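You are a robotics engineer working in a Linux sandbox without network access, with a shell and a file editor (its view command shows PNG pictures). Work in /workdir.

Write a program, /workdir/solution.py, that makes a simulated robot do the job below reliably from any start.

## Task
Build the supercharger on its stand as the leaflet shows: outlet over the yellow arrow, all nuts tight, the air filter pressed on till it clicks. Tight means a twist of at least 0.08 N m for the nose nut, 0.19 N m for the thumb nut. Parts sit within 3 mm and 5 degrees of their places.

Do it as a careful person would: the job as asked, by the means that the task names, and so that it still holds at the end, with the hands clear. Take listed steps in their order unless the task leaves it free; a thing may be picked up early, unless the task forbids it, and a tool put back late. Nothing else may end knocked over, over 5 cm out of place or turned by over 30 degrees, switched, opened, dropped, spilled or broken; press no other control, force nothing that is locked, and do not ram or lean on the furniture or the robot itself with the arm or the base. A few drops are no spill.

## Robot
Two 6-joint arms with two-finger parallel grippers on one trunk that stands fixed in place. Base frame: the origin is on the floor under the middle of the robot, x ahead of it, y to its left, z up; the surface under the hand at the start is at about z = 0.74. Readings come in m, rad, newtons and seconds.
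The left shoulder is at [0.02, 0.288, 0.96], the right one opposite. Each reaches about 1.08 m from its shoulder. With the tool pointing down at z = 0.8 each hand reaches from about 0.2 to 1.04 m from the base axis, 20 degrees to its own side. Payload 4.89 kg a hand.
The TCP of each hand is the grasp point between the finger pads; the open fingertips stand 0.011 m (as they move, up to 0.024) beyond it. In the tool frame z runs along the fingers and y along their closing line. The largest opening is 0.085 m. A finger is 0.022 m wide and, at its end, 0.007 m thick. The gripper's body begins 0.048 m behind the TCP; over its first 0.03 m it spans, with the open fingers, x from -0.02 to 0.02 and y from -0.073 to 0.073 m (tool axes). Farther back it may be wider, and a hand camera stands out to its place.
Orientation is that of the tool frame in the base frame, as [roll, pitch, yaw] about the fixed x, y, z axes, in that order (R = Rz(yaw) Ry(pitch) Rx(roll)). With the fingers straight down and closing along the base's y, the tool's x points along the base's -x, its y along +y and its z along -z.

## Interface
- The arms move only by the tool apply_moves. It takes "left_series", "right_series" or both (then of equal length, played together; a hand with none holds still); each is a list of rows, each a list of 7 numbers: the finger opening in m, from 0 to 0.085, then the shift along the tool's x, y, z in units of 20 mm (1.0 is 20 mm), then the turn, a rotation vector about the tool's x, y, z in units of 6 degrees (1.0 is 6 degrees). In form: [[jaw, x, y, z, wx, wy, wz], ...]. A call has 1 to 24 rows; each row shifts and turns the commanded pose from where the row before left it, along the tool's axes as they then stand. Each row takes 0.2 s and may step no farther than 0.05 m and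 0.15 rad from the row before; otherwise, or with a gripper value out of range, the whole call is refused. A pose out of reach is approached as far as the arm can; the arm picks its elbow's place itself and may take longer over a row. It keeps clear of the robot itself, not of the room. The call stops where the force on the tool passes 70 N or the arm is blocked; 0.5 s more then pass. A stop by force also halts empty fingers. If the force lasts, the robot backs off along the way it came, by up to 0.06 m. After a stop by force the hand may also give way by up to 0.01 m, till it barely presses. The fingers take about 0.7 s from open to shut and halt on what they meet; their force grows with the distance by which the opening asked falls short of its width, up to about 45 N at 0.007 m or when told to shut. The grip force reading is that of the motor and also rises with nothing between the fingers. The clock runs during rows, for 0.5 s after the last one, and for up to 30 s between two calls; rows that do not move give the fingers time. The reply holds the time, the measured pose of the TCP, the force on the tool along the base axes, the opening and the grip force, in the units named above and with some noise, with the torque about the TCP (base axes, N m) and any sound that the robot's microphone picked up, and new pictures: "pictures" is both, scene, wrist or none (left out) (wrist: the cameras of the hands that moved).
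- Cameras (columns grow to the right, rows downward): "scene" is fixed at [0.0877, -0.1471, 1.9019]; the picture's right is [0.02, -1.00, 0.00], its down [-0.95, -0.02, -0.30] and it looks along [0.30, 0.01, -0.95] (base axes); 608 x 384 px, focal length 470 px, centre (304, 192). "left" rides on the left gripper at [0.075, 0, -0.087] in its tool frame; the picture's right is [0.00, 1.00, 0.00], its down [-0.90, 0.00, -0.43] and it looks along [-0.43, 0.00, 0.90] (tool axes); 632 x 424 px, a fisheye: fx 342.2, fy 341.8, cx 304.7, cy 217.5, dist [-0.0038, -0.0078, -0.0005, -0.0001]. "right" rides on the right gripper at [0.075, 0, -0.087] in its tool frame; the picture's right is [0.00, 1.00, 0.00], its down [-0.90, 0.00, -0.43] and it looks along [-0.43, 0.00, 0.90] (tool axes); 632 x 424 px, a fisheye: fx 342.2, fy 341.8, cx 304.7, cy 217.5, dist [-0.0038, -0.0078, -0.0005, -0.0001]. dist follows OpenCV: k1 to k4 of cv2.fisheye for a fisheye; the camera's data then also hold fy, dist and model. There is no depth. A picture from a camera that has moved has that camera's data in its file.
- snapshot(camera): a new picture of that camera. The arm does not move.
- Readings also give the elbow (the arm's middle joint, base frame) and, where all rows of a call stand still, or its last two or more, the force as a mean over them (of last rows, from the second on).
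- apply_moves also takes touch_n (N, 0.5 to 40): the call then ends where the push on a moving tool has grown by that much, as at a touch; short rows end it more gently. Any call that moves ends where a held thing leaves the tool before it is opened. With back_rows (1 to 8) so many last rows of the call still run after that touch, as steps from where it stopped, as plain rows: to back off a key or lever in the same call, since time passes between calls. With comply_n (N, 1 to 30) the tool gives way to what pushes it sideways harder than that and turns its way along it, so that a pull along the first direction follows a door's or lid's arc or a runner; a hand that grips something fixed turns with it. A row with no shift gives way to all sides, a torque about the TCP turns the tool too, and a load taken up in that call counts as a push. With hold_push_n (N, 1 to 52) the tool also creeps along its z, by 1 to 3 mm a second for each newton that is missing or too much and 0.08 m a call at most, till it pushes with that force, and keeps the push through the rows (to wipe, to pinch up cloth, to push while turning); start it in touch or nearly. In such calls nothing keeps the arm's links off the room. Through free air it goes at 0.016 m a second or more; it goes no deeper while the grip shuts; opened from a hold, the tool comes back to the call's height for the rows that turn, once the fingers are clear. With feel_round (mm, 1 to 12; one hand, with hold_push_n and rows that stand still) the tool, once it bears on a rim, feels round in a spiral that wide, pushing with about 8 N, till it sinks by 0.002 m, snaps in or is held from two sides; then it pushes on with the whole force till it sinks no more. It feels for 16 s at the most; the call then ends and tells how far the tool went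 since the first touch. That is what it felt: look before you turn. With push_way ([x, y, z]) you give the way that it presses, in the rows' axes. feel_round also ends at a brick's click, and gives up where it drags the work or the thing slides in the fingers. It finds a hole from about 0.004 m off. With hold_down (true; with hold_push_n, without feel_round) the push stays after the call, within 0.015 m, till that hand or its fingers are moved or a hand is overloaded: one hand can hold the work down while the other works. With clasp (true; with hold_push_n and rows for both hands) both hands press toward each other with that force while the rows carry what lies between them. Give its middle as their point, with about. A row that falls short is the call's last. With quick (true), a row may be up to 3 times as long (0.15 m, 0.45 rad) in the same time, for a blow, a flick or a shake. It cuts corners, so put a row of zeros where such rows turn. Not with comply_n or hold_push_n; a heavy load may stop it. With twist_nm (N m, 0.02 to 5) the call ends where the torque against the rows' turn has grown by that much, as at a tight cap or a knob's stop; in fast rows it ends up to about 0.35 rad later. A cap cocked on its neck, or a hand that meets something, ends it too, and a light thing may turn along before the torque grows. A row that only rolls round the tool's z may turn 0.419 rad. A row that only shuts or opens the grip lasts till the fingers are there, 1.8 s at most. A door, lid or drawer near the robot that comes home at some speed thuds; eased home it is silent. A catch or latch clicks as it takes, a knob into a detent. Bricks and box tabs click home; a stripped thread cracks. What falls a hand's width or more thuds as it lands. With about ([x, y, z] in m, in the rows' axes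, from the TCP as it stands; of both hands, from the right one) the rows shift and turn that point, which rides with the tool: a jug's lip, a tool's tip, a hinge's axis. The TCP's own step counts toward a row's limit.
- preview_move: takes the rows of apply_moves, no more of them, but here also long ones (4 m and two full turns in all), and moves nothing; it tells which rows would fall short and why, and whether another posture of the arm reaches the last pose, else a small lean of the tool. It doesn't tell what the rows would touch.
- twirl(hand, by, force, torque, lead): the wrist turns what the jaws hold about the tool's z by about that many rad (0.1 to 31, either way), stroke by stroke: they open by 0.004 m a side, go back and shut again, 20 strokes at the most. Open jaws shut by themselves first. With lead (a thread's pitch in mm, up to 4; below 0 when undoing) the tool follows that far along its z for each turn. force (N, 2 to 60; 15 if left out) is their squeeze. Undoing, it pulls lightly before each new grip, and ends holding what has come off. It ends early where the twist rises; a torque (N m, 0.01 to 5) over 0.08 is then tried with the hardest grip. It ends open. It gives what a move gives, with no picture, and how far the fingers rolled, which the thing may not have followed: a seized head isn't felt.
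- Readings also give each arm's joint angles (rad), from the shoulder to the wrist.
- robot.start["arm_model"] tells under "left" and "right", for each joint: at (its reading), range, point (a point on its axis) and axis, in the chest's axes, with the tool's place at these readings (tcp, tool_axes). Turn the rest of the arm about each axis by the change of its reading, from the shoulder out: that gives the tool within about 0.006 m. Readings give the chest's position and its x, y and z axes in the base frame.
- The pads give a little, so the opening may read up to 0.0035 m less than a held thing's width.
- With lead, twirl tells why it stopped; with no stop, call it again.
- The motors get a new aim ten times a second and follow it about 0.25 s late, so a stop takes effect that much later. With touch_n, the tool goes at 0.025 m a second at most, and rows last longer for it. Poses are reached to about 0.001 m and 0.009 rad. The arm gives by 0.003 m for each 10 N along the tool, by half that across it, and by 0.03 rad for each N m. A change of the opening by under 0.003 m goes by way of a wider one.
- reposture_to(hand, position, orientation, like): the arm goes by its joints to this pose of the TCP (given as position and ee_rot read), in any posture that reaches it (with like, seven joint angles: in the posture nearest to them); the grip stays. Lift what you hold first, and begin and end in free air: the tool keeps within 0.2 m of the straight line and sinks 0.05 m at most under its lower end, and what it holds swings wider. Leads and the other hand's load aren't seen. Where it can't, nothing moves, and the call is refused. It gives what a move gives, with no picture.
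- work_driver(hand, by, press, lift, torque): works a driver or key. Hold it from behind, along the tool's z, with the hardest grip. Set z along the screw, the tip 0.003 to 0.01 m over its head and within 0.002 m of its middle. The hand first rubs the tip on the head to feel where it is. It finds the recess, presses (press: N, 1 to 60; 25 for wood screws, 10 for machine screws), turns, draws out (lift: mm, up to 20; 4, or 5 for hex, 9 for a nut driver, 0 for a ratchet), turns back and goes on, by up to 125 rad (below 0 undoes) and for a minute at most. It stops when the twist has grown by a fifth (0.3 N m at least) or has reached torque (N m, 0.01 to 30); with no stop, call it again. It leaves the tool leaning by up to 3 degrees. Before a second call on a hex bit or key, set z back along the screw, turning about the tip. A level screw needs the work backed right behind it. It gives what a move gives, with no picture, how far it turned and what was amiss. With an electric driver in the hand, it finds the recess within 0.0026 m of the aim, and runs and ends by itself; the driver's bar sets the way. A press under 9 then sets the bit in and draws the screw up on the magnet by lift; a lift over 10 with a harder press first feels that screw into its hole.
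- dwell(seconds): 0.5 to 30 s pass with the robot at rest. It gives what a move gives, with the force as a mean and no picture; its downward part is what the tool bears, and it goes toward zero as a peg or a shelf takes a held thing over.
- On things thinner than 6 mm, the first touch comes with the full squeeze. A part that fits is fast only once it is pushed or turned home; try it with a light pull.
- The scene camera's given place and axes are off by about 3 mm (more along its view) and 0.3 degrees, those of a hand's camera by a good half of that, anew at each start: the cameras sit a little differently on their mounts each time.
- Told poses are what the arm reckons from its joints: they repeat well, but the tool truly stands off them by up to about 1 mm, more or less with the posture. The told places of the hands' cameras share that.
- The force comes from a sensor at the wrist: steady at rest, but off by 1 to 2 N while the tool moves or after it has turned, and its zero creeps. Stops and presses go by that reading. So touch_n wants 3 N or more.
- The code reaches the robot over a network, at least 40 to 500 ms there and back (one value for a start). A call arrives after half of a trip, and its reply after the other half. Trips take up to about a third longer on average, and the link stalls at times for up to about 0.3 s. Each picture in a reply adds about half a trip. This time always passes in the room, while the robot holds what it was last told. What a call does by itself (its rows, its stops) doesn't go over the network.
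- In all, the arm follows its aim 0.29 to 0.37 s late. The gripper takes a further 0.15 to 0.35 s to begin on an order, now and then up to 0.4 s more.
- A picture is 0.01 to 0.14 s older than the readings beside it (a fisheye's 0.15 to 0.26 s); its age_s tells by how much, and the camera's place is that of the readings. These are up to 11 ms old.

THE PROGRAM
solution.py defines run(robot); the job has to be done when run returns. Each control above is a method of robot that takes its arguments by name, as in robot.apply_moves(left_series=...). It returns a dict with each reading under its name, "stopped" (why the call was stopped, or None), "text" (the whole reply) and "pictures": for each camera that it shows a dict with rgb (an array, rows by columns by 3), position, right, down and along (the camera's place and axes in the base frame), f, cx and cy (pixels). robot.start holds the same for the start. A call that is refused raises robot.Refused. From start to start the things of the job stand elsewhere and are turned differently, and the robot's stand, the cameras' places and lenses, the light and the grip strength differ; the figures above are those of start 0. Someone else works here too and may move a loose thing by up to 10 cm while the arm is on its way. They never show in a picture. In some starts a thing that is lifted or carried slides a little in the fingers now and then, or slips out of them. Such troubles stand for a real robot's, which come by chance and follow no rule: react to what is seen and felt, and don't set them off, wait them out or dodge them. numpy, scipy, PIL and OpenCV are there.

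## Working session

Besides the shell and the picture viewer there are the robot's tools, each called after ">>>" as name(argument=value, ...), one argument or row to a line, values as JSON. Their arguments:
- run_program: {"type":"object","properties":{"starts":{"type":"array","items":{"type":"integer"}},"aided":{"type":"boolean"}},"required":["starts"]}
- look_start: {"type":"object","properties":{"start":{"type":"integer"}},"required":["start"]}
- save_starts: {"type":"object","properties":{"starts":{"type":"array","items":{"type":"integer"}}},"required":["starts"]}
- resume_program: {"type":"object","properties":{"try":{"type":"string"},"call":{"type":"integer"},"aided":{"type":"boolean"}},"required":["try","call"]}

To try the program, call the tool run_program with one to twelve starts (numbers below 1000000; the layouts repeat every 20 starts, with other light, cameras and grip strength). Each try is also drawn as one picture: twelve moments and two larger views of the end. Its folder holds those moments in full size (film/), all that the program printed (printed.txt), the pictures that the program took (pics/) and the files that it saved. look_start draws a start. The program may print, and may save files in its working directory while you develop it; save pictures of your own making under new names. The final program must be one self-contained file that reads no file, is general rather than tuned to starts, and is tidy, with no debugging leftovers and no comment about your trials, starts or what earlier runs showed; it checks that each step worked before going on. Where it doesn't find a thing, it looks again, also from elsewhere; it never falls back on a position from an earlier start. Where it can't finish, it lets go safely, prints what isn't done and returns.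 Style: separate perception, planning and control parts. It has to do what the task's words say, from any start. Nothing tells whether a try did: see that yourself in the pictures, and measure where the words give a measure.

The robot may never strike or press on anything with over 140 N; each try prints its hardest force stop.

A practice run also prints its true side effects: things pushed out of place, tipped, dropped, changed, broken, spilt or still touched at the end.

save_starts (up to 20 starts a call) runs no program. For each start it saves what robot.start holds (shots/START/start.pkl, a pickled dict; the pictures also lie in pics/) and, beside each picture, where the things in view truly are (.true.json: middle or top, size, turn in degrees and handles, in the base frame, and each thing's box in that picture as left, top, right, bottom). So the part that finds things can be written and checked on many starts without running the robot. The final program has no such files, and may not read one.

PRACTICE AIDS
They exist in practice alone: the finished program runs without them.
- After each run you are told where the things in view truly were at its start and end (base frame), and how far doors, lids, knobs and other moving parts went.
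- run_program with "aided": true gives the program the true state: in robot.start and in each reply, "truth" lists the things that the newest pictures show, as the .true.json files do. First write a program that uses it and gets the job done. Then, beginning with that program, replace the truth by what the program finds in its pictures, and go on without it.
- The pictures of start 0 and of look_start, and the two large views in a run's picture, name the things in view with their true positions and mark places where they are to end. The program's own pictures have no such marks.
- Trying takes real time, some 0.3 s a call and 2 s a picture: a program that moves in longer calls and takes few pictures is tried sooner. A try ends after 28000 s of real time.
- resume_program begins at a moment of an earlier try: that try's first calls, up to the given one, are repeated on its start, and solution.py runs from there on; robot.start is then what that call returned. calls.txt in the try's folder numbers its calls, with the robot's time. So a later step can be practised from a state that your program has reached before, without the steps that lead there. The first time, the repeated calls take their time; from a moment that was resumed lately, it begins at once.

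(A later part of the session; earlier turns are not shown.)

```bash
cd /workdir; cat src/60_job.py
```

```text
# ======================================================================
# The job
# ======================================================================

STEEP_LOOK = 13 * DEG       # how far off the upright the camera sees its target
SLANT_LOOK = 30 * DEG


@dataclass
class Hold:
    """A part in a hand."""
    arm: Arm
    part: Part
    width: float
    grip: Frame        # the part in the tool's frame
    seen: Fit          # the same, as the hand's camera last saw it

    @property
    def load(self):
        return self.grip.to_world(self.part.kind.shape.shell(5 * MM)[0])

    @property
    def frame(self):
        return self.arm.frame.carry(self.grip)


class Job:
    TRIES = 10
    LOOKOUT_Z = 1.06

    def __init__(self, robot):
        self.robot = robot
        self.arms = {side: Arm(robot, side) for side in ("right", "left")}
        self.reaches = {side: arm.reach for side, arm in self.arms.items()}
        self.arm = self.bench = None
        self.steps = list(LEAFLET_STEPS)
        self.lookout_yaws = cycle([0.0, 50 * DEG, -50 * DEG])
        self.doubts = []

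    # ----- getting about

    def park(self, arm):
        rest = Pose(np.array([0.40, np.copysign(0.50, arm.reach.base[1]), 1.12]), 0.0)
        if self.bench:
            arm.travel(rest, Room(self.bench))
        else:
            arm.move(arm.pose.at(max(arm.pose.p[2], self.LOOKOUT_Z)))
            arm.go(rest, swing=True)

    def use(self, side):
        """Only one arm is over the bench at a time."""
        if self.arm and self.arm.side != side:
            self.park(self.arm)
        self.arm = self.arms[side]
        return self.arm

    def look_at(self, target, z, yaw=None, slant=STEEP_LOOK):
        """A list with a picture of the target, or an empty one if there is no place to look from."""
        room = Room(self.bench)
        for rise in (0, 0.03, 0.06, 0.09):
            pose = self.arm.reach.vantage(target, z + rise, yaw, slant)
            if pose and room.for_hand(pose, WIDEST) > 15 * MM:
                self.arm.jaws = WIDEST
                self.arm.travel(pose, room)
                return [self.arm.look()]
        return []

    # ----- taking stock

    def locate_stand(self):
        """Looks for the stand with the scene camera, and failing that with each hand's."""
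        stand = find_stand([View(self.robot.snapshot(camera="scene")["pictures"]["scene"])])
        for arm in self.arms.values():
            if not stand:
                arm.go(Pose(np.array([0.55, arm.reach.base[1] / 3, 1.15]), 0.0, 15 * DEG), swing=True)
                stand = find_stand([arm.look()])
                self.park(arm)
        if not stand:
            raise Setback("the stand is not to be seen")
        return stand

    def look_over_half(self, yaw=0.0):
        outward = np.sign(self.arm.reach.base[1])
        return [view for ahead, aside in ((0.15, 0.30), (-0.13, 0.26))
                for view in self.look_at(self.bench.stand.origin + (ahead, outward * aside, 0), self.LOOKOUT_Z, yaw)]

    def survey_side(self, arm):
        """Looks over one half of the bench, and learns this arm's camera on the stand."""
        middle, wide = self.bench.stand.origin, self.look_over_half()
        bearing = arm.reach.bearing(middle)
        close = self.look_at(middle, self.LOOKOUT_Z, bearing + wrap(45 * DEG - bearing, 90 * DEG))
        for roll in (0, -2.1, 2.1):
            arm.travel(Pose(middle + 0.19 * UP, bearing + roll), Room(self.bench))
            close.append(arm.look())
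        fit = calibrate(self.bench.stand, close)
        arm.mount, arm.stand, self.bench.stand = fit.mount, fit.frame, fit.frame
        return [view.remounted(arm.mount) for view in wide + close]

    def survey(self):
        for arm in self.arms.values():
            self.park(arm)
        self.bench = Bench(self.locate_stand())
        views = [view for side in self.arms for view in self.survey_side(self.use(side))]
        wide = [view for view in views if view.tool.origin[2] > self.LOOKOUT_Z - 0.02]
        self.bench.find_outline(wide)
        self.bench.find_leaflet(wide)
        self.bench.take_stock(views, self.bench.stand.origin, 0.56)

    def look_for(self, kind):
        """Looks for a lost part: round the hand first, then all over the bench, from new angles each time."""
        bench, yaw = self.bench, next(self.lookout_yaws)
        near = at_height(self.arm.frame.origin, bench.top)
        views = [view for turn in (-1, 1)
                 for view in self.look_at(near, bench.top + 0.24, self.arm.reach.bearing(near) + yaw + turn, SLANT_LOOK)]
        bench.take_stock(views, near, 0.2, toppled=True, least=bench.PLAIN)
        if bench.missing(kind):
            for side in sorted(self.arms, key=lambda side: side != self.arm.side):
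                self.use(side)
                views += self.look_over_half(yaw) + self.look_at(bench.stand.origin, self.LOOKOUT_Z, yaw, SLANT_LOOK)
            bench.take_stock(views, bench.stand.origin, 0.65, toppled=True)

    # ----- picking

    def choose(self, parts, seat):
        """The best plan that the robot can also carry out."""
        for plan in islice(ranked_plans(self.bench, self.reaches, parts, seat, self.arm.side), 200):
            before, home = hover(plan.part, plan.pick, plan.width), plan.home
            over = home.shifted(seat.way_out * (seat.stroke + 0.02))
            z = max(before.p[2], over.p[2])
            if self.use(plan.side).can_reach([before.at(z), plan.pick, plan.pick.at(z), over.at(z), home]):
                return plan
        raise NoWay("there is no way to take it to its place")

    def candidates(self, seat):
        """The parts that could go to a seat; one that is stuck on it comes first."""
        if self.bench.missing(seat.kind):
            self.look_for(seat.kind)
        parts = [part for part in self.bench.loose if part.kind is seat.kind]
        if not parts:
            raise Setback("it is not to be seen")
        return [part for part in parts if gap(part.middle, seat.frame.origin) < 5 * MM] or parts

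    def approach(self, parts, seat):
        """Has a close look at the handiest of the parts, and plans its move."""
        plan = self.choose(parts, seat)
        middle, yaw, slant = plan.part.middle, plan.pick.yaw, STEEP_LOOK
        if plan.part.kind is SPACER and plan.part.frame.upright:
            yaw, slant = yaw + np.copysign(90 * DEG, wrap(self.arm.reach.bearing(middle) - yaw)), SLANT_LOOK
        views = self.look_at(middle, max(self.bench.top + 0.19, plan.pick.p[2] + 0.08), yaw, slant)
        for view in views:
            self.bench.review(view, plan.part)
        if plan.part not in self.bench.loose:
            self.bench.balked.append(plan.pick)
            raise Setback("it is no longer where it was")
        return self.choose([plan.part], seat), views

    def pick(self, plan, earlier_views):
        arm, part, width = self.arm, plan.part, plan.width
        self.bench.balked.append(plan.pick)
        arm.jaws = arm.spread = min(width + SPARE, WIDEST)
        arm.travel(hover(part, plan.pick, width), Room(self.bench))
        seen = self.bench.check(part, arm.look(), *earlier_views)
        if not seen:
            raise Setback("it is no longer where it was")
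        pick, part.frame = Pose.nearest(seen.frame.carry(part.frame.relative(plan.pick.frame))), seen.frame
        if room_round(self.bench, part, lowest_tip(pick, width)).for_hand(pick, arm.jaws) < 2.5 * MM:
            raise Setback("there is too little room for the fingers")
        arm.settle(hover(part, pick, width))
        if not arm.feel(pick, 5, stride=5 * MM):
            arm.settle(pick)
        elif np.linalg.norm(arm.frame.origin - pick.p) > 3 * MM:
            raise Setback("the fingers met something on the way in")
        if not arm.shut_on(width):
            raise Setback("the fingers did not get hold of it")
        view = arm.look()
        grip = view.tool.relative(pinched(part, view))
        self.bench.loose.remove(part)
        self.bench.balked.pop()
        arm.heard.clear()
        return Hold(arm, part, width, grip, seen_grip(part.kind, grip, view))

    @staticmethod
    def check_grip(hold):
        """Follows the part if it has slid in the fingers."""
        now = seen_grip(hold.part.kind, hold.seen.frame, hold.arm.look(), hold.seen.support)
        if hold.seen.frame.distance_to(now.frame) > 1.5 * MM:
            hold.grip, hold.seen = now.frame.carry(hold.seen.frame.relative(hold.grip)), now

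    # ----- fitting

    def carry(self, hold, seat, place):
        """Brings the part to just short of its seat; gives the pose in which it will be home."""
        arm, ahead = hold.arm, seat.way_out * (seat.stroke + 20 * MM)
        arm.move(arm.pose.shifted(0.03 * UP), stride=0.012)
        arm.travel(tool_pose(place, hold.grip).shifted(ahead), Room(self.bench), hold.load)
        self.check_grip(hold)
        home = tool_pose(place, hold.grip)
        arm.settle(home.shifted(seat.way_out * (seat.stroke + 5 * MM)))
        return home

    @staticmethod
    def slide_on(arm, seat, home, end):
        """Feels the part along its way in, to so far short of home; gives how far short it stays."""
        def short(point):
            return float((point - home.p) @ seat.way_out)

        start, searches = arm.pose, 0
        for _ in range(16):
            before, aimed = short(arm.frame.origin), short(arm.pose.p)
            way, stride = next(((way, stride) for way, stride in ((seat.stroke - 16 * MM, 2 * MM), (end + 5 * MM, 5 * MM))
                                if end < way < min(before, aimed) - 2 * MM), (end, 2 * MM))
            beyond = 3 * MM * (way <= seat.lead)
            touched = arm.feel(start.shifted(seat.way_out * (way - beyond - short(start.p))), 8, stride)
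            now = short(arm.frame.origin)
            if now < end + 2 * MM and (touched or way == end):
                break
            if (touched or way == end) and before - now < MM:
                if searches == 2 or searches and now < end + 5 * MM:
                    break
                arm.feel_round(-seat.way_out)
                searches += 1
                if np.linalg.norm(np.cross(arm.frame.origin - home.p, seat.way_out)) > 7 * MM:
                    break
            start = arm.give_way(seat.way_out) if touched else arm.pose
        return short(arm.frame.origin)

    @staticmethod
    def press(arm, seat, force):
        """Pushes a part on along its way with that force, and eases off again."""
        arm.feel(arm.pose.shifted(-seat.way_out * 0.02), force, MM)
        arm.move(arm.pose.shifted(arm.force @ seat.way_out * 0.15 * MM * seat.way_out))

    def click_on(self, arm, seat):
        for force in (15, 25, 35):
            if not arm.heard & {"snap", "click"}:
                self.press(arm, seat, force)
        if not arm.heard & {"snap", "click"} and not arm.feel(arm.pose.shifted(seat.way_out * 5 * MM), 5, MM):
            raise Setback("it did not click on")

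    @staticmethod
    def stand_up(hold, seat, home):
        """Brings a leaning hand upright round a nut that rests on its thread; gives the new home pose."""
        arm = hold.arm
        upright = pinch(seat.frame.origin + seat.kind.hold * UP, home.yaw, 0.0, hold.width)
        if abs(home.tilt) < 3 * DEG or not arm.reach.allows(upright, upright.shifted(0.04 * UP)):
            return home
        arm.set_jaws(hold.width + 8 * MM)
        arm.go(upright.shifted(seat.lead * UP))
        return upright

    def screw(self, hold, seat, home):
        """Runs a nut down with a light grip, which slips once it is down, and then tightens it; gives its twist."""
        arm, axis, wide = hold.arm, seat.frame.origin, hold.width + 8 * MM
        back, on = turning_arc(arm.reach, room_at(self.bench, seat, None), arm.pose, axis, wide)
        swung, due, twist = 0.0, 2 * np.pi * (seat.lead / PITCH + 0.3), 0.0
        for _ in range(60):
            if due > 0:
                arm.set_jaws(hold.width - 3 * MM)
                sink = np.clip(arm.pose.p[2] - home.p[2], 0, (swung - on) / (2 * np.pi) * PITCH)
                turned = arm.stroke(on - swung, axis, sink)
                swung, due = swung + turned, due + turned
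                arm.set_jaws(wide)
                swung += arm.stroke((back if due > 0 else min(back, on + 3)) - swung, axis)
                continue
            yaw = arm.reach.unwound_yaw(arm.pose)
            twist = max(twist, arm.tighten(axis, hold.width, seat.twist + 0.09))
            swung += arm.reach.unwound_yaw(arm.pose) - yaw
            if twist > seat.twist + 0.04 or "crack" in arm.heard:
                break
            due = 2.0
        return twist

    def fit(self, hold, seat, place):
        """Takes a held part home, and makes it fast if it is a nut or clicks on."""
        arm, name = hold.arm, seat.kind.name
        home = self.carry(hold, seat, place)
        end = max(shortfall(seat, home, hold.width), seat.lead)
        short = self.slide_on(arm, seat, home, end)
        guided = end + 10 * MM if seat.kind.symmetry else seat.stroke - 8 * MM
        if short > max(end + 3 * MM, guided * seat.by_weight) and not isinstance(seat, Spare):
            raise Setback("it would not go on")
        if seat.push == "click":
            self.click_on(arm, seat)
        elif seat.push:
            self.press(arm, seat, 15)
        elif seat.lead:
            twist = self.screw(hold, seat, self.stand_up(hold, seat, home))
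            if twist < seat.twist or "crack" in arm.heard:
                self.doubts.append(f"a {name} is not tight: it took {twist:.2f} N m")

    def put_back(self, hold, seat):
        """Draws a part off its seat and sets it down where it came from."""
        arm, rest = hold.arm, tool_pose(hold.part.frame, hold.grip)
        if gap(arm.frame.origin, rest.p) > 0.01:
            off = seat.stroke + 0.035 - (hold.frame.origin - seat.frame.origin) @ seat.way_out
            if off > 0 and np.hypot(*seat.frame.to_local(hold.frame.origin)[:2]) < 0.015:
                arm.feel(arm.pose.shifted(seat.way_out * off), 25, 5 * MM)
                self.check_grip(hold)
                rest = tool_pose(hold.part.frame, hold.grip)
            arm.travel(rest.shifted(0.05 * UP), Room(self.bench), hold.load)
        arm.feel(rest.shifted(-2 * MM * UP), 5, 4 * MM)
        self.bench.loose.append(hold.part)

    def height_on_seat(self, seat, place):
        """How far from home a part sits on its seat, by eye and from other sides too if need be; None if not there."""
        kind, middle, yaw = seat.kind, Part(seat.kind, place).middle, self.arm.pose.yaw
        views = [self.arm.look()]
        for turn in (100 * DEG, -100 * DEG, None):
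            support, off = self.bench.seating(kind, place, seat.way_out, views)
            if support > 0.6 and off < 4 * MM:
                return 0.0
            views += self.look_at(middle, middle[2] + 0.08, yaw + turn, SLANT_LOOK) if turn else []
        higher, more, way = max((*self.bench.seating(kind, place.shifted(way * seat.way_out), seat.way_out, views), way)
                                for way in np.arange(3 * MM, seat.stroke + 8 * MM, 5 * MM))
        return way + more if higher > 0.65 and (higher > support + 0.15 or off > 4 * MM) else None

    def confirm(self, seat, place, fitted):
        """Makes sure that a part that was fitted, or else was dropped over its seat, is home."""
        kind, height = seat.kind, self.height_on_seat(seat, place)
        if height is None:
            self.look_for(kind)
            if not fitted or not self.bench.missing(kind):
                raise Setback("it fell off")
        elif height < 4 * MM and (fitted or seat.by_weight):
            return
        elif not (fitted and seat.lead):
            self.bench.loose.append(Part(kind, place.shifted(height * seat.way_out)))
            raise Setback("it stuck on its way in")
        self.doubts.append(f"a {kind.name} could not be seen at its place")

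    def transfer(self, parts, step):
        """Takes one of the parts to a seat that is given from the stand; gives that part at its new place."""
        plan, views = self.approach(parts, step.on(self.bench.stand))
        arm, fitted = self.arm, True
        seat, place = step.on(arm.stand), arm.stand.carry(self.bench.stand.relative(plan.place))
        hold = self.pick(plan, views)
        try:
            self.fit(hold, seat, place)
        except Setback:
            if not arm.empty:
                self.put_back(hold, seat)
                raise
            if gap(hold.frame.origin, place.origin) > 0.05:
                raise
            fitted = False
        arm.let_go()
        if not isinstance(seat, Spare):
            self.confirm(seat, place, fitted)
        return Part(seat.kind, plan.place)

    def recover(self, kind, setback):
        print(f"{kind.name}: {setback}")
        self.arm.let_go()

    def set_aside(self, parts):
        """Takes one of the parts to a free place; if they offer no hold at all, they are looked for anew."""
        try:
            moved = self.transfer(parts, spare_seat(self.bench, self.reaches, parts).on(self.bench.stand.inverse))
        except NoWay:
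            self.bench.forget(parts)
            raise
        self.bench.loose.append(moved)

    def clear_stand(self):
        """Sets aside the parts that stand on the stand's own plate, where they would soon be boxed in."""
        bench = self.bench
        for _ in range(self.TRIES):
            parts = [part for part in bench.loose if bench.on_stand(part)]
            if not parts:
                return
            kind = parts[0].kind
            try:
                self.set_aside([part for part in parts if part.kind is kind])
            except (Setback, self.robot.Refused) as setback:
                self.recover(kind, setback)
                if bench.missing(kind):
                    self.look_for(kind)

    def try_step(self, step):
        """Fits a part, or else brings one to where it can be picked for that; tells whether the step is done."""
        parts = self.candidates(step.on(self.bench.stand))
        try:
            self.bench.seated.append(self.transfer(parts, step))
            return True
        except NoWay:
            self.set_aside(parts)
            return False

    def do_step(self, step):
        for _ in range(self.TRIES):
            try:
                if self.try_step(step):
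                    return
            except (Setback, self.robot.Refused) as setback:
                self.recover(step.kind, setback)
        raise Setback(f"the {step.kind.name} could not be fitted")

    def build(self):
        try:
            if not self.bench:
                self.survey()
            self.clear_stand()
            while self.steps:
                self.do_step(self.steps[0])
                self.steps.pop(0)
        except (Setback, self.robot.Refused) as setback:
            print(f"Stopped: {setback}. Not done: {', '.join(step.kind.name for step in self.steps)}.")
        if self.arm:
            self.park(self.arm)
        for doubt in self.doubts:
            print(f"Not sure of this: {doubt}.")


def run(robot):
    Job(robot).build()
```

```bash
cd /workdir; cat src/20_see.py; cat dev/drops.py; cat dev/wrap.py
```

```text
# ======================================================================
# Perception
# ======================================================================

GLANCE = 8      # so few points are tried at each place in the first pass of a search


def ramp(x, zero, one):
    return np.clip((x - zero) / (one - zero), 0, 1)


def paint_maps(rgb):
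    """How well each pixel fits each paint, judged against the colour of the bench top."""
    rgb = cv2.GaussianBlur(rgb.astype(np.float32), (0, 0), 0.7)
    log = np.log(rgb + 8)
    redness, yellowness, light = log[..., 0] - log[..., 1], log[..., 1] - log[..., 2], log.max(-1)
    bench = (redness > 0.02) & (redness < 0.35) & (yellowness > 0.12) & (yellowness < 0.6) & (light > np.log(70))
    if not bench.any():
        bench[:] = True
    r, y, v = (channel - np.median(channel[bench]) for channel in (redness, yellowness, light))
    glare = 0.6 * ramp(rgb[..., 0], 225, 250) * ramp(y, -0.25, -0.12)
    neutral = ramp(y, -0.07, -0.15) * ramp(y, -0.6, -0.45) * ramp(abs(r + 0.1), 0.25, 0.15)
    return {
        "bench": ramp(np.hypot(r, y), 0.1, 0.06) * ramp(v, -0.9, -0.6),
        "black": ramp(v, -1.0, -2.1) * ramp(r, 0.5, 0.3),
        "dark": ramp(v, -0.7, -1.7) * ramp(r, 0.5, 0.3),
        "slate": neutral * ramp(v, 0.15, -0.1) * ramp(v, -1.6, -1.3),
        "grey": neutral * ramp(v, -1.1, -0.6),
        "red": ramp(r, 0.35, 0.6) * ramp(y - 0.3 * r, -0.15, -0.3),
        "copper": np.maximum(ramp(r, 0.08, 0.25) * ramp(y - 0.3 * r, -0.4, -0.25) * ramp(y - r, 0.35, 0.1), glare),
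        "rose": ramp(r - 0.42 * y, 0.03, 0.09) * ramp(y - 0.4 * r, 0.0, -0.08) * ramp(v, -0.5, -0.2) * ramp(r, 1, 0.7),
        "gold": np.maximum(ramp(y, 0.15, 0.35) * ramp(y - r, 0.0, 0.2) * ramp(r, -0.3, -0.15), glare),
        "green": ramp(r, -0.25, -0.45) * ramp(y, -0.25, -0.1),
        "blue": ramp(y, -0.5, -0.7) * ramp(r, -0.2, -0.4),
        "purple": ramp(y, -0.4, -0.7) * ramp(r, -0.05, 0.1)}


def told_camera(picture):
    return Frame(np.array(picture["position"]), np.array([picture[k] for k in ("right", "down", "along")]).T)


class View:
    """One picture with its camera; a hand's picture also knows the hand that is in it."""

    def __init__(self, picture, tool=None, opening=None, mount=Frame()):
        self.picture, self.tool = picture, tool
        self.camera = told_camera(picture).carry(mount)
        self.paints = {name: (255 * image).astype(np.uint8) for name, image in paint_maps(picture["rgb"]).items()}
        self.tones = cv2.GaussianBlur((picture["rgb"].astype(np.float32) / 255) ** 1.2, (0, 0), 0.8)
        self.sight = np.full(picture["rgb"].shape[:2], 2, np.float32)      # how far down from the eye each pixel sees
        if tool:
            self.sight[-20:] = 0
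            self.sight = self.without(fingers(round(opening / MM)).placed(tool)).sight

    @property
    def eye(self):
        return self.camera.origin

    def project(self, points, camera=None):
        q = (camera or self.camera).to_local(points)
        lens = self.picture
        if lens.get("model") == "fisheye":
            off_axis = np.hypot(q[..., 0], q[..., 1]) + 1e-12
            angle = np.arctan2(off_axis, q[..., 2])
            scale = angle * np.polyval([*lens["dist"][::-1], 1], np.minimum(angle, 1.5) ** 2) / off_axis
        else:
            scale = 1 / np.maximum(q[..., 2], 1e-6)
        centre = [lens["cx"] - 0.5, lens["cy"] - 0.5]
        return q[..., :2] * scale[..., None] * [lens["f"], lens.get("fy", lens["f"])] + centre

    @staticmethod
    def sample(image, pixels):
        """The image between its pixels, and zero outside it."""
        table = pixels.reshape(-1, pixels.shape[-2], 2).astype(np.float32)
        values = np.concatenate([cv2.remap(image, table[i:i + 30000], None, cv2.INTER_LINEAR)
                                 for i in range(0, len(table), 30000)])
        return values.reshape(pixels.shape[:-1] + image.shape[2:])

    def paint(self, name, pixels):
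        return self.sample(self.paints[name], pixels) / 255

    def remounted(self, mount):
        view = copy(self)
        view.camera = told_camera(self.picture).carry(mount)
        return view

    def behind(self, solids, margin=-MM):
        """This view less what the solids may hide, which is whatever they cover that is lower than their tops."""
        sight = np.full_like(self.sight, 2)
        for hull in sorted((solid.frame.to_world(solid.hull) for solid in solids), key=lambda hull: hull[:, 2].max()):
            outline = cv2.convexHull(self.project(hull).astype(np.int32))
            cv2.fillConvexPoly(sight, outline, max(0, self.eye[2] - hull[:, 2].max() - margin))
        view = copy(self)
        view.sight = np.minimum(self.sight, cv2.erode(sight, np.ones((7, 7))))
        return view

    def without(self, solids):
        """This view with the given solids blotted out."""
        return self.behind(solids, np.inf)

    def frames(self, points):
        """Which points lie within the picture's borders."""
        pixels = self.project(points)
        return ((pixels > 0) & (pixels < self.sight.shape[::-1])).all(-1)

    def sees(self, pixels, heights):
        return self.sample(self.sight, pixels) > self.eye[2] - heights

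    def shows(self, point):
        return self.sees(self.project(point[None]), point[2])[0]


@lru_cache(maxsize=None)
def swatches(shape, slack):
    """For each paint, points on the shape; and points just beside it. All come with their normals.

    A second word after a paint marks a feature that is judged by itself. Bare steel is not judged.
    """
    extent = max(np.ptp(solid.bounds, axis=0).max() for solid in shape.solids)
    step = max(extent / 60, 0.8 * MM)
    skin, skin_normals, paints = shape.shell(step)
    halo, halo_normals, _ = shape.shell(1.5 * step, 3.5 * MM + extent / 50 + slack)
    shuffled = np.random.default_rng(0).permutation
    patches = {}
    for paint in sorted(set(paints) - {"steel"}):
        chosen = shuffled(np.flatnonzero(paints == paint))
        patches[paint] = skin[chosen], skin_normals[chosen]
    corners = np.vstack([solid.frame.to_world(solid.hull) for solid in shape.solids])
    chosen = shuffled(np.flatnonzero((halo_normals @ corners.T).max(1) < (halo_normals * halo).sum(1) + extent / 20))
    return patches, (halo[chosen], halo_normals[chosen])


def likeness(shape, origins, axes, views, count=200, slack=0.0):
    """For each place, how far the pictures show the shape's paints on it and not beside it (1 at best).

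    With slack, a place that is off by about that much still does well. Glossy black faces
    that are seen aslant mirror what is round them, so they count for little.
    """
    patches, halo = swatches(shape, slack)

    def mean_paint(points, normals, paints, weigh, unseen):
        points, normals = points @ axes.T, normals @ axes.T
        total, weight = np.zeros((len(paints), len(origins))), np.zeros(len(origins))
        for view in views:
            near = view.frames(origins + points.mean(0))
            if near.any():
                placed = origins[near, None] + points
                pixels = view.project(placed)
                share = weigh(unit(view.eye - origins[near] - points.mean(0)) @ normals.T)
                share *= view.sees(pixels, placed[..., 2]) / (share.sum(1, keepdims=True) + 1e-9)
                share *= share.sum(1, keepdims=True)
                weight[near] += share.sum(1)
                total[:, near] += [(share * (view.paint(paint.split()[0], pixels) - unseen)).sum(1) for paint in paints]
        return unseen + total / np.maximum(weight, min(0.15 * len(views), 0.6))

    contrast = np.vstack([mean_paint(points[:count], normals[:count], [paint],
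                                     lambda facing: facing.clip(0) ** (3 if paint == "black" else 1), 0)
                          for paint, (points, normals) in patches.items()])
    if count > GLANCE and "bench" not in patches:
        contrast -= mean_paint(halo[0][:2 * count], halo[1][:2 * count], list(patches),
                               lambda facing: np.exp(-(facing / 0.25) ** 2), 1)
    contrast = contrast.clip(0)
    return contrast.mean(0) if slack else (contrast.mean(0) + contrast.min(0)) / 2


def climb(shape, frame, views, step, turn):
    """Slides and turns a place on the level to where the likeness is greatest."""
    around = grid(np.arange(-2, 3), np.arange(-2, 3), [0]) / 2
    middle = np.mean([points.mean(0) for points, _ in swatches(shape, 0.0)[0].values()], axis=0)
    for scale, slack in ((1, step / 2), (1, 0.0), (0.5, 0.0), (0.5, 0.0), (0.2, 0.0)):
        turned = [frame.turned(rot_z(a), frame.to_world(middle)) for a in {0, -turn * scale, turn * scale}]
        scores = np.array([likeness(shape, f.origin + around * step * scale, f.axes, views, 150, slack)
                           for f in turned])
        which, where = np.unravel_index(scores.argmax(), scores.shape)
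        frame = turned[which].shifted(around[where] * step * scale)
    return float(scores.max()), frame


def search(shape, rests, spots, step, views, most):
    """The likeliest places of a shape that rests in one of the given ways on one of the spots."""
    scores = np.ones((len(rests), len(spots)))
    for count, keep in ((GLANCE, scores.size), (30, 8000), (120, 400))[2 * (scores.size <= 400):]:
        chosen = scores >= max(0.08, np.sort(scores, axis=None)[-min(keep, scores.size)])
        scores[:] = 0
        for row, rest, short in zip(scores, rests, chosen):
            short = np.flatnonzero(short)
            for some in (short[i:i + 2000] for i in range(0, len(short), 2000)):
                row[some] = likeness(shape, spots[some] + rest.origin, rest.axes, views, count, step / 2)
    found = []
    while len(found) < most and scores.max() > 0.08:
        which, where = np.unravel_index(scores.argmax(), scores.shape)
        score, frame = climb(shape, rests[which].shifted(spots[where]), views, step, 6 * DEG * (len(rests) > 1))
        if len(rests) > 1:
            turned = [rest.shifted(frame.carry(rests[which].inverse).origin) for rest in rests]
            best = max(turned, key=lambda f: likeness(shape, f.origin[None], f.axes, views, 100, step / 2)[0])
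            score, frame = max((score, frame), climb(shape, best, views, step / 2, 6 * DEG), key=lambda item: item[0])
        found.append((score, frame))
        scores[:, np.linalg.norm(spots - spots[where], axis=1) < 3 * step] = 0
    return sorted(found, key=lambda item: -item[0])


def trace_edges(view, camera, points, tangents, reach):
    """Looks across each expected edge for a true one: which points show, the normals, and the offsets in pixels."""
    pixels = view.project(points, camera)
    normals = unit(view.project(points + 0.1 * MM * tangents, camera) - pixels)[:, ::-1] * [1, -1]
    offsets = np.arange(-reach - 1, reach + 1.01, 0.5)
    across = pixels[:, None] + offsets[:, None] * normals[:, None]
    profile = view.sample(view.tones, across)
    slope = np.linalg.norm((profile[:, 2:] - profile[:, :-2]) / (profile.mean(1, keepdims=True) + 0.08), axis=-1)
    before, here, after = slope[:, :-2], slope[:, 1:-1], slope[:, 2:]
    merit = (here >= before) * (here > after) * (here > 0.042) * np.sqrt(here) * np.exp(-(offsets[2:-2] / reach) ** 2)
    best = np.arange(len(points)), merit.argmax(1)
    finer = 0.25 * (after - before)[best] / np.maximum((2 * here - before - after)[best], 1e-6)
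    miss = np.where(merit[best] > 0, offsets[2:-2][best[1]] + finer, np.nan)
    return view.sees(across, points[:, 2:]).all(1), pixels, normals, miss


@dataclass(frozen=True)
class Fit:
    frame: Frame
    mount: Frame       # how the camera sits off its told place
    support: float     # share of the expected edges that the pictures show


def fit_edges(shape, frame, views, spread, mount_spread=(0,) * 6, reaches=(5, 3, 2, 2), axes=np.eye(3)):
    """Moves a shape onto the edges in the pictures.

    The spreads say how far the shape may shift along and turn about the given axes, and the camera likewise.
    """
    spread = np.r_[spread, mount_spread]
    free = np.flatnonzero(spread)
    pivot = Frame(frame.origin, axes)

    def place(x):
        values = np.zeros(12)
        values[free] = x * spread[free]
        return pivot.stepped(values[:6]).carry(pivot.relative(frame)), Frame().stepped(values[6:])

    def residuals(x, traces):
        moved, mount = place(x)
        out = [((view.project(moved.to_world(points), view.camera.carry(mount)) - pixels) * normals).sum(1)
               for view, points, pixels, normals in traces]
        out = [2.5 * np.sign(e) * np.sqrt(np.log1p((e / softness) ** 2) * 30 / max(len(e), 30)) * softness
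               for e in out]
        return np.concatenate(out + [x])

    x = np.zeros(len(free))
    outlines = [(view, *shape.edges(frame.to_local(view.eye))) for view in views]
    for reach in reaches:
        moved, mount = place(x)
        softness, traces, misses = reach / 4, [], [[]]
        for view, points, tangents in (outline for outline in outlines if len(outline[1])):
            shown, pixels, normals, miss = trace_edges(view, view.camera.carry(mount), moved.to_world(points),
                                                       tangents @ moved.axes.T, reach)
            misses.append(miss[shown])
            good = shown & np.isfinite(miss)
            traces.append((view, points[good], (pixels + miss[:, None] * normals)[good], normals[good]))
        x = least_squares(residuals, x, args=(traces,), max_nfev=12).x
    misses = np.concatenate(misses)
    return Fit(*place(x), float((abs(misses) < 1.2).sum() / max(len(misses), 20)))

def drops(job,rec):
    job.survey(); B=job.bench; rng=np.random.default_rng(int(abs(B.stand.origin[0])*1e7)%99991)
    def state(kind,near):
        t=_truth_of(rec,kind,near); return t and '%s tilt %s'%(np.array(t['centre'])*1e3,t['tilt'])
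    for kind in CFG['kinds']:
        kind=_KN[kind]; step=[s for s in LEAFLET_STEPS if s.kind is kind][0]
        try:
            parts=[p for p in B.loose if p.kind is kind]
            if not parts: continue
            plan,views=job.approach(parts[:1],step.on(B.stand)); hold=job.pick(plan,views); arm=job.arm
            h=rng.uniform(.05,.15); tilt=rng.uniform(10,35)*DEG; before=list(B.loose)
            arm.move(arm.pose.shifted(h*UP)); arm.move(replace(arm.pose,tilt=tilt if arm.reach.allows(replace(arm.pose,tilt=tilt)) else 0.))
            arm.set_jaws(hold.width+8*MM); arm.let_go()
            rec.note('## DROP',kind.name,'h %.0f tilt %.0f from'%(h*1e3,tilt/DEG),hold.part.middle*1e3,'call',rec.n)
        except (Setback,rec.Refused) as e:
            rec.note('## PICK FAILED',kind.name,e); job.recover(kind,e); continue
        if kind is ROTOR:
            try: job.do_step(step); rec.note('## RESULT rotor',state(kind,B.stand.origin),'call',rec.n)
            except Setback as e: rec.note('## RESULT rotor FAILED')
            continue
        done=False
        for i in range(6):
            try:
                if B.missing(kind): job.look_for(kind)
                new=[p for p in B.loose if p.kind is kind and p not in before]
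                if not new: rec.note('## not found',kind.name,state(kind,hold.part.middle)); continue
                p=new[0]; rec.note('## has',kind.name,p.middle*1e3,'axis z %.0f merit %.2f'%(p.frame.axes[2,2],p.merit),'true',state(kind,p.middle),'call',rec.n)
                if Spare(kind,Frame(),0).quarters_off(p.frame)==0 and any(ranked_plans(B,job.reaches,[p],step.on(B.stand),None)):
                    job.approach([p],step.on(B.stand)); done=True; break
                job.set_aside([p])
            except (Setback,rec.Refused) as e: job.recover(kind,e)
        rec.note('## RESULT',kind.name,'ok' if done else 'FAILED',state(kind,p.middle) if done else '','call',rec.n); pickle.dump((rec.log,rec.looks),open('log.pkl','wb'))
# dev recorder; exec'd after the sources.  CFG = dict(stop=n steps, resume=path, after=callable)
import pickle,sys,time as _t,io,traceback,os
np.set_printoptions(precision=1,suppress=True,linewidth=200)
_KN={k.name:k for k in PLAINEST_FIRST}; _SH={'STAND':STAND}
class Rec:
    def __init__(s,robot): s.r=robot; s.start=robot.start; s.Refused=robot.Refused; s.n=0; s.log=[]; s.t=robot.start['time_s']; s.truth=robot.start.get('truth'); s.f=open('trace.txt','a')
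    def note(s,*a): print(*a,file=s.f); s.f.flush()
    def __getattr__(s,name):
        fn=getattr(s.r,name)
        def call(**k):
            fr=sys._getframe(1); tags=[]
            while fr and len(tags)<6:
                if fr.f_code.co_name not in ('play','call','<lambda>','<listcomp>','w'): tags.append(fr.f_code.co_name)
                fr=fr.f_back
            s.n+=1
            try: r=fn(**k)
            except s.Refused as e: s.note(s.n,'REFUSED',name,tags,e); raise
            s.t=r.get('time_s',s.t); s.truth=r.get('truth') or s.truth
            lite={a:b for a,b in r.items() if a!='pictures'}; lite['pictures']={c:{a:b for a,b in p.items() if a!='rgb'} for c,p in (r.get('pictures') or {}).items()}
            s.log.append((s.n,name,tags,k,lite))
            side='left' if 'left_series' in k or k.get('hand')=='left' else 'right'; line='%d t%.0f %s'%(s.n,s.t,'<'.join(tags[:3]))
            if side+'_position' in r and name!='preview_move':
                line+=' %s n%d p%s F%s T%s o%.1f'%(side[0],len(k.get(side+'_series',[])),np.array(r[side+'_position'])*1e3,np.array(r[side+'_ft_force']),(np.array(r[side+'_ft_torque'])*1e3).round().astype(int),r[side+'_opening']*1e3)
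                line+=''.join(' %s=%s'%(a,str(b)[:140]) for a,b in r.items() if b is not None and (a=='stopped' or a not in s.start and 'mean' not in a and 'allow' not in a and 'stopped in' not in a))
            elif name=='preview_move' and 'fall short' in r['text']: line+=' '+r['text'][:150]
            s.note(line); return r
        return call
class Pk(pickle.Pickler):
    def persistent_id(s,o):
        if isinstance(o,Kind): return ('kind',o.name)
        if isinstance(o,Rec): return ('robot',0)
        if isinstance(o,type) and o.__name__ in globals() and globals()[o.__name__] is o and o.__module__==Frame.__module__: return ('cls',o.__name__)
def _dump(o):
    if isinstance(o,Kind): return ('K',o.name)
    if isinstance(o,Rec): return ('R',)
    if isinstance(o,(Frame,Part,Bench,Arm,Reach,Seat,Pose,Job,Hold,Plan)): return ('O',type(o).__name__,{a:_dump(b) for a,b in vars(o).items() if a not in ('reply','choices','lookout_yaws') and not callable(b) and not(a=='frame' and isinstance(o,Pose))})
    if isinstance(o,list): return ('L',[_dump(x) for x in o])
    if isinstance(o,dict): return ('D',{a:_dump(b) for a,b in o.items()})
    return ('V',o)
def _load(d,rec=None):
    if d[0]=='K': return _KN[d[1]]
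    if d[0]=='R': return rec
    if d[0]=='O':
        o=object.__new__(globals()[d[1]]); o.__dict__.update({a:_load(b,rec) for a,b in d[2].items()}); return o
    if d[0]=='L': return [_load(x,rec) for x in d[1]]
    if d[0]=='D': return {a:_load(b,rec) for a,b in d[1].items()}
    return d[1]
def _truth_of(rec,kind,p):
    nm={'spacer':'long spacer','bearing':'sealed bearing'}.get(kind.name,kind.name)
    c=[t for t in rec.truth or [] if t['name']==nm]
    return min(c,key=lambda t:np.linalg.norm(np.array(t['centre'])-p)) if c else None
class _Stop(BaseException): pass
def run(robot):
    rec=Rec(robot)
    if CFG.get('resume'):
        f=os.path.dirname(CFG['resume'])+'/start.pkl'; s0=pickle.load(open(f,'rb')); rec.start={**s0,**robot.start,'pictures':s0['pictures']}
    pickle.dump({**rec.start,'pictures':{c:{a:b for a,b in p.items() if a!='rgb'} for c,p in rec.start['pictures'].items()}},open('start.pkl','wb'))
    job=Job(rec); looks=rec.looks=[]; T0=_t.time()
    if CFG.get('resume'):
        n,d=pickle.load(open(CFG['resume'],'rb')); old=_load(d,rec); rec.n=n
        job.bench=old.bench; job.bench.__dict__.setdefault('cradle',None); job.steps=list(LEAFLET_STEPS[len(LEAFLET_STEPS)-len(old.steps):]); job.arm=job.arms[old.arm.side]
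        for s_,a in job.arms.items(): o=old.arms[s_]; a.mount,a.stand,a.jaws,a.tool_in_camera=o.mount,o.stand,o.jaws,o.tool_in_camera
    def wrapm(cls,name,post):
        f=getattr(cls,name)
        def w(*a,**k):
            r=f(*a,**k); post(r,*a,**k); return r
        setattr(cls,name,w)
    def wrapf(name,post):
        f=globals()[name]
        def w(*a,**k):
            r=f(*a,**k); post(r,*a,**k); return r
        globals()[name]=w
    def ck(*a,**k):
        done=len(LEAFLET_STEPS)-len(job.steps)+(1 if len(a)>2 else 0); steps=job.steps; job.steps=list(LEAFLET_STEPS[done:])
        pickle.dump((rec.n,_dump(job)),open('ck%02d.pkl'%done,'wb')); job.steps=steps
        msg='== done %d call %d t%.0f real %.0f'%(done,rec.n,rec.t,_t.time()-T0)
        if len(a)>2 and rec.truth:
            p=job.bench.seated[-1]; t=_truth_of(rec,p.kind,p.middle)
            if t: msg+=' %s truth-seat %s tilt %s'%(p.kind.name,(np.array(t['centre'])-p.middle)*1e3,t['tilt'])
        elif len(a)<=2: msg+=' '+' '.join('%s%d'%(p.kind.name.split()[-1][:3],p.merit*100) for p in job.bench.loose)
        rec.note(msg); save()
        if done>=CFG.get('stop',99): raise _Stop
    def save(): pickle.dump((rec.log,looks),open('log.pkl','wb'))
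    wrapm(Job,'survey',ck); wrapm(Job,'clear_stand',lambda *a:rec.note('== cleared call %d'%rec.n)); wrapm(Job,'do_step',ck)
    wrapm(Arm,'look',lambda v,arm:looks.append((rec.n,arm.side,rec.log[-1][2],_dump(v.tool),arm.opening,_dump(arm.mount),_dump(arm.stand),_dump(job.bench))))
    def chk(r,b,part,*view):
        q=r or part; t=_truth_of(rec,part.kind,q.middle); rec.note('   check',part.kind.name,bool(r),'%.2f'%q.merit,'moved %.1f'%(gap(q.middle,part.middle)*1e3),(q.middle-t['centre'])*1e3 if t else '')
    wrapm(Bench,'check',chk)
    def tr(kind,grip,view):
        m=view.tool.carry(grip).to_world(UP*kind.height/2); t=_truth_of(rec,kind,m)
        return 'true-seen %s tilt %s'%((np.array(t['centre'])-m)@view.tool.axes*1e3,t['tilt']) if t else ''
    def sg(r,kind,grip,view,*a,**k):
        rec.note('   seen_grip',kind.name,'at',r.frame.origin*1e3,'d',(r.frame.origin-grip.origin)*1e3,'rot %.1f'%(Rotation.from_matrix(r.frame.axes@grip.axes.T).as_rotvec()[1]/DEG),'sup %.2f'%r.support,tr(kind,r.frame,view)); looks.append((rec.n,'grip',kind.name,_dump(grip),_dump(r.frame)))
    wrapf('seen_grip',sg)
    wrapm(Bench,'seating',lambda r,b,k,*a:rec.note('   seating',k.name,'%.2f %+.1f'%(r[0],r[1]*1e3)))
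    wrapm(Arm,'tighten',lambda r,*a:rec.note('   twist %.2f'%r))
    _so=Job.slide_on
    def so(arm,seat,home,end):
        r=_so(arm,seat,home,end); rec.note('   slid',seat.kind.name,'short %.1f end %.1f'%(r*1e3,end*1e3)); return r
    Job.slide_on=staticmethod(so)
    def pr(*a): rec.note('   PRINT',*a); sys.stdout.write('%d '%rec.n+' '.join(map(str,a))+'\n')
    globals()['print']=lambda *a,**k: pr(*a) if not k else __import__('builtins').print(*a,**k)
    wrapm(Job,'choose',lambda p,*a:rec.note('   plan',p.part.kind.name,p.side,'yaw %.0f tilt %.0f > yaw %.0f tilt %.0f'%(wrap(p.pick.yaw)/DEG,p.pick.tilt/DEG,p.home.yaw/DEG,p.home.tilt/DEG)))
    try:
        if CFG.get('before'): CFG['before'](job,rec)
        else: job.build()
    except _Stop: pass
    except Exception: print(traceback.format_exc()[-1500:])
    finally: save()
    if CFG.get('after'):
        try: CFG['after'](job,rec)
        finally: save()
```

```bash
cd /workdir; awk '/## DROP nose nut/,/## RESULT nose nut/' runs/026_start1/trace.txt | cut -c1-200 | head -48
```

```text
## DROP nose nut h 98 tilt 34 from [554.1  30.  750. ] call 180
181 t331 move<travel<look_at r n2 p[540.2  21.7 980.2] F[-0.1 -1.   0.4] T[100   0  50] o85.1
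182 t332 move<go<travel r n3 p[435.4 -24.  981.3] F[-0.2 -1.1 -0.2] T[160  10  10] o85.1
183 t332 look<look_at<look_for
184 t335 move<go<travel r n7 p[625.5 -55.  979.6] F[ 3.6  3.6 -0.7] T[-560  470    0] o85.1
185 t335 look<look_at<look_for
## has nose nut [643.5  84.7 750. ] axis z 1 merit 0.68 true [643.  85. 750.] tilt 0 call 185
186 t366 move<travel<park r n3 p[ 625.4  -54.7 1119.7] F[ 3.4  4.  -1.2] T[-590  450  -10] o85.1
187 t369 move<go<travel r n9 p[ 398.8 -499.1 1119.9] F[-1.6 -1.6  0.2] T[ 260 -210  -10] o85.1
188 t369 can_reach<choose<approach
   plan nose nut left yaw -15 tilt 0 > yaw -15 tilt 0
189 t372 move<travel<look_at l n8 p[ 656.2   83.  1120.4] F[ 0.3 -0.5 -0.5] T[60 50 20] o85.1
190 t375 move<go<travel l n4 p[656.4  81.4 930.1] F[0.5 0.  0.5] T[-40  90  10] o85.1
191 t375 look<look_at<approach
   check rotor True 0.74 moved 0.6 [ 0.6 -0.7  0. ]
   check nose nut True 0.73 moved 1.1 [-0.6 -0.5  0. ]
   check stator True 0.39 moved 1.0 [-0.4 -0.1  0. ]
192 t375 can_reach<choose<approach
   plan nose nut left yaw -15 tilt 0 > yaw -15 tilt 0
193 t394 move<travel<pick l n1 p[638.2  86.3 930.1] F[ 0.4 -0.2  0. ] T[20 80 20] o29.0
194 t395 move<go<travel l n3 p[638.2  86.1 799.4] F[0.  0.1 0.6] T[-30  20  10] o29.0
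195 t395 look<pick<transfer
   check nose nut True 0.76 moved 0.9 [-0.3 -0.7  0. ]
196 t397 move<go<settle l n1 p[637.   86.7 799.7] F[ 0.5 -0.4  0.2] T[40 70 20] o29.0
197 t398 move<go<settle l n1 p[637.3  85.6 799.7] F[0.5 0.  0.1] T[-10 100  20] o29.0
198 t399 move<feel<pick l n5 p[637.3  85.5 776.8] F[-0.1  0.2  0.3] T[-30 -20  10] o29.0
199 t400 move<go<settle l n1 p[637.3  85.5 776.8] F[-0.2 -0.1  0.4] T[ 20 -40   0] o29.0
200 t401 move<go<settle l n1 p[637.3  85.5 776.9] F[-0.1  0.   0.3] T[ 10 -30   0] o29.0
201 t403 set_jaws<shut_on<pick l n1 p[637.7  85.8 780.1] F[-1.4  1.1  7.3] T[ 30 -70   0] o11.6
   PRINT nose nut: the fingers did not get hold of it
202 t405 set_jaws<let_go<recover l n1 p[637.9  85.7 780. ] F[ 0.2 -0.2 -0.3] T[10 10  0] o29.7
203 t406 move<let_go<recover l n2 p[636.8  85.4 806.3] F[-0.1 -0.4  0.1] T[ 50 -20 -20] o29.7
## has nose nut [642.7  84.3 750. ] axis z 1 merit 0.68 true [643.  84. 750.] tilt 0 call 203
204 t406 can_reach<choose<approach
   plan nose nut left yaw -180 tilt 0 > yaw -30 tilt 0
205 t438 move<travel<look_at l n3 p[636.5  86.3 930.3] F[ 0.  -0.4 -0.2] T[ 60 -20   0] o85.1
206 t441 move<go<travel l n10 p[629.2  84.4 929.3] F[3.9 1.2 2.1] T[-120  580   30] o85.1
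207 t441 look<look_at<approach
   check nose nut True 0.42 moved 0.3 [-0.3  0.1  0. ]
   check stator True 0.34 moved 0.8 [0.6 0.6 0. ]
208 t441 can_reach<choose<approach
   plan nose nut left yaw -180 tilt 0 > yaw -30 tilt 0
209 t462 move<travel<pick l n1 p[636.6  85.  930. ] F[3.  1.3 2.2] T[-150  460   30] o29.0
210 t464 move<go<travel l n3 p[636.4  84.1 799.8] F[3.7 0.9 2.9] T[-80 540  20] o29.0
211 t464 look<pick<transfer
   check nose nut False 0.68 moved 0.0 [-0.3  0.3  0. ]
   PRINT nose nut: it is no longer where it was
212 t465 set_jaws<let_go<recover l n1 p[636.3  84.2 799.9] F[3.7 1.2 2.5] T[-140  550   40] o29.0
```

```bash
cd /workdir; awk '/## DROP stator/,/## RESULT stator/' runs/026_start1/trace.txt | cut -c1-230 | head -42
```

```text
## DROP stator h 137 tilt 32 from [674.9  79.1 765. ] call 667
668 t1360 move<travel<look_at l n1 p[660.5  87.3 979.7] F[-0.6 -1.5 -1.6] T[  50 -210  120] o85.1
669 t1362 move<go<travel l n4 p[631.3 198.  979.5] F[1.2 0.4 0.7] T[-50 190  30] o85.1
670 t1362 look<look_at<look_for
671 t1364 move<go<travel l n7 p[573.2  14.8 978.8] F[-2.7 -0.6 -2.1] T[  40 -420  -30] o85.1
672 t1364 look<look_at<look_for
## has stator [594.8 200.2 764. ] axis z 0 merit 0.31 true [596. 200. 764.] tilt 90 call 672
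673 t1364 can_reach<choose<approach
   plan stator left yaw -4 tilt -39 > yaw -4 tilt 51
674 t1371 move<travel<look_at l n3 p[610.6 199.5 979.3] F[-1.  -0.9 -0.9] T[ 100 -160    0] o85.1
675 t1372 move<go<travel l n2 p[611.1 199.5 930.1] F[-1.5  0.  -0.8] T[ -30 -240    0] o85.1
676 t1372 look<look_at<approach
   check seal ring True 0.75 moved 1.2 [ 0.2 -0.6  0. ]
   check nose nut True 0.85 moved 1.3 [ 0.7 -1.1  0. ]
   check stator True 0.46 moved 2.3 [ 0.7 -1.1  0. ]
   check back plate True 0.65 moved 1.2 [ 0.4 -0.8  0. ]
   check spacer True 0.72 moved 1.8 [ 0.2 -1.3  0.5]
677 t1372 can_reach<choose<approach
   plan stator left yaw -4 tilt -39 > yaw -4 tilt 51
678 t1376 move<travel<pick l n3 p[657.9 196.  929.6] F[-1.3  1.5  0.1] T[-140 -170  120] o60.4
679 t1377 move<go<travel l n3 p[658.9 195.9 826.9] F[-1.1  1.5  0.1] T[-150 -140  140] o60.4
680 t1377 look<pick<transfer
   check stator True 0.34 moved 2.1 [ 0.5 -1.   0. ]
681 t1379 move<go<settle l n1 p[659.7 194.  826.4] F[-1.4  1.4 -0.1] T[-130 -140  100] o60.4
682 t1380 move<go<settle l n1 p[660.5 194.4 826.4] F[-1.5  1.4  0.3] T[-140 -200   80] o60.4
683 t1383 move<feel<pick l n13 p[620.5 197.2 777. ] F[ 0.  -0.4  0.1] T[ 50 -10 -10] o60.4
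684 t1384 move<go<settle l n1 p[620.6 197.2 777. ] F[0.3 0.1 0.3] T[ 0 10 30] o60.4
685 t1385 move<go<settle l n1 p[620.6 197.2 777. ] F[ 0.1 -0.3  0.2] T[ 30 -20   0] o60.4
686 t1387 set_jaws<shut_on<pick l n1 p[620.6 197.2 777. ] F[0.3 0.2 0.2] T[-10  10  10] o47.5
687 t1387 look<pick<transfer
   seen_grip stator at [30.1 -0.2 40.3] d [ 0.7 -0.1 -0.9] rot -0.1 sup 0.94 true-seen [-0.2  0.6  1.3] tilt 90
688 t1388 move<carry<fit l n3 p[620.5 196.9 807.5] F[ 0.2 -0.3 -4. ] T[ 10 -30 -40] o47.5
689 t1390 move<travel<carry l n4 p[620.9 197.1 954.2] F[ 0.3 -0.3 -4. ] T[ 40 -20 -40] o47.5
690 t1393 move<travel<carry l n11 p[ 746.2 -219.8  953.7] F[-0.3 -3.9 -5.8] T[ 190 -260  460] o47.5
691 t1395 move<go<travel l n4 p[ 746.9 -221.   855.9] F[-0.2 -4.2 -6.1] T[ 230 -280  490] o47.5 stopped=stopped in row 4 (left hand): the arm was blocked (forearm on something outside); the commanded pose is now the measured one t
692 t1396 move<travel<put_back l n3 p[ 748. -220.  952.] F[ 0.  -3.7 -6.1] T[ 200 -280  420] o47.5 the left forearm leant on something, up to 15 N= stops so far=1
693 t1400 move<travel<put_back l n11 p[622.4 196.5 955.6] F[ 0.4 -0.6 -3.6] T[ 80 -40 -60] o47.5 stops so far=1
694 t1401 move<go<travel l n3 p[620.8 196.7 827.9] F[ 0.  -0.4 -3. ] T[  30 -130  -30] o47.5 stops so far=1
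695 t1404 move<feel<put_back l n14 p[619.4 197.1 777.1] F[-0.8  0.1  1.2] T[ -20 -100    0] o47.5 stops so far=1
   PRINT stator: the left hand did not get through
696 t1406 set_jaws<let_go<recover l n1 p[619.3 197.1 777.1] F[0.1 0.1 0. ] T[ 0  0 20] o60.4 stops so far=1
697 t1407 move<let_go<recover l n2 p[638.  196.  799.5] F[-0.1  0.1 -0.5] T[-10  20 -10] o60.4 stops so far=1
```

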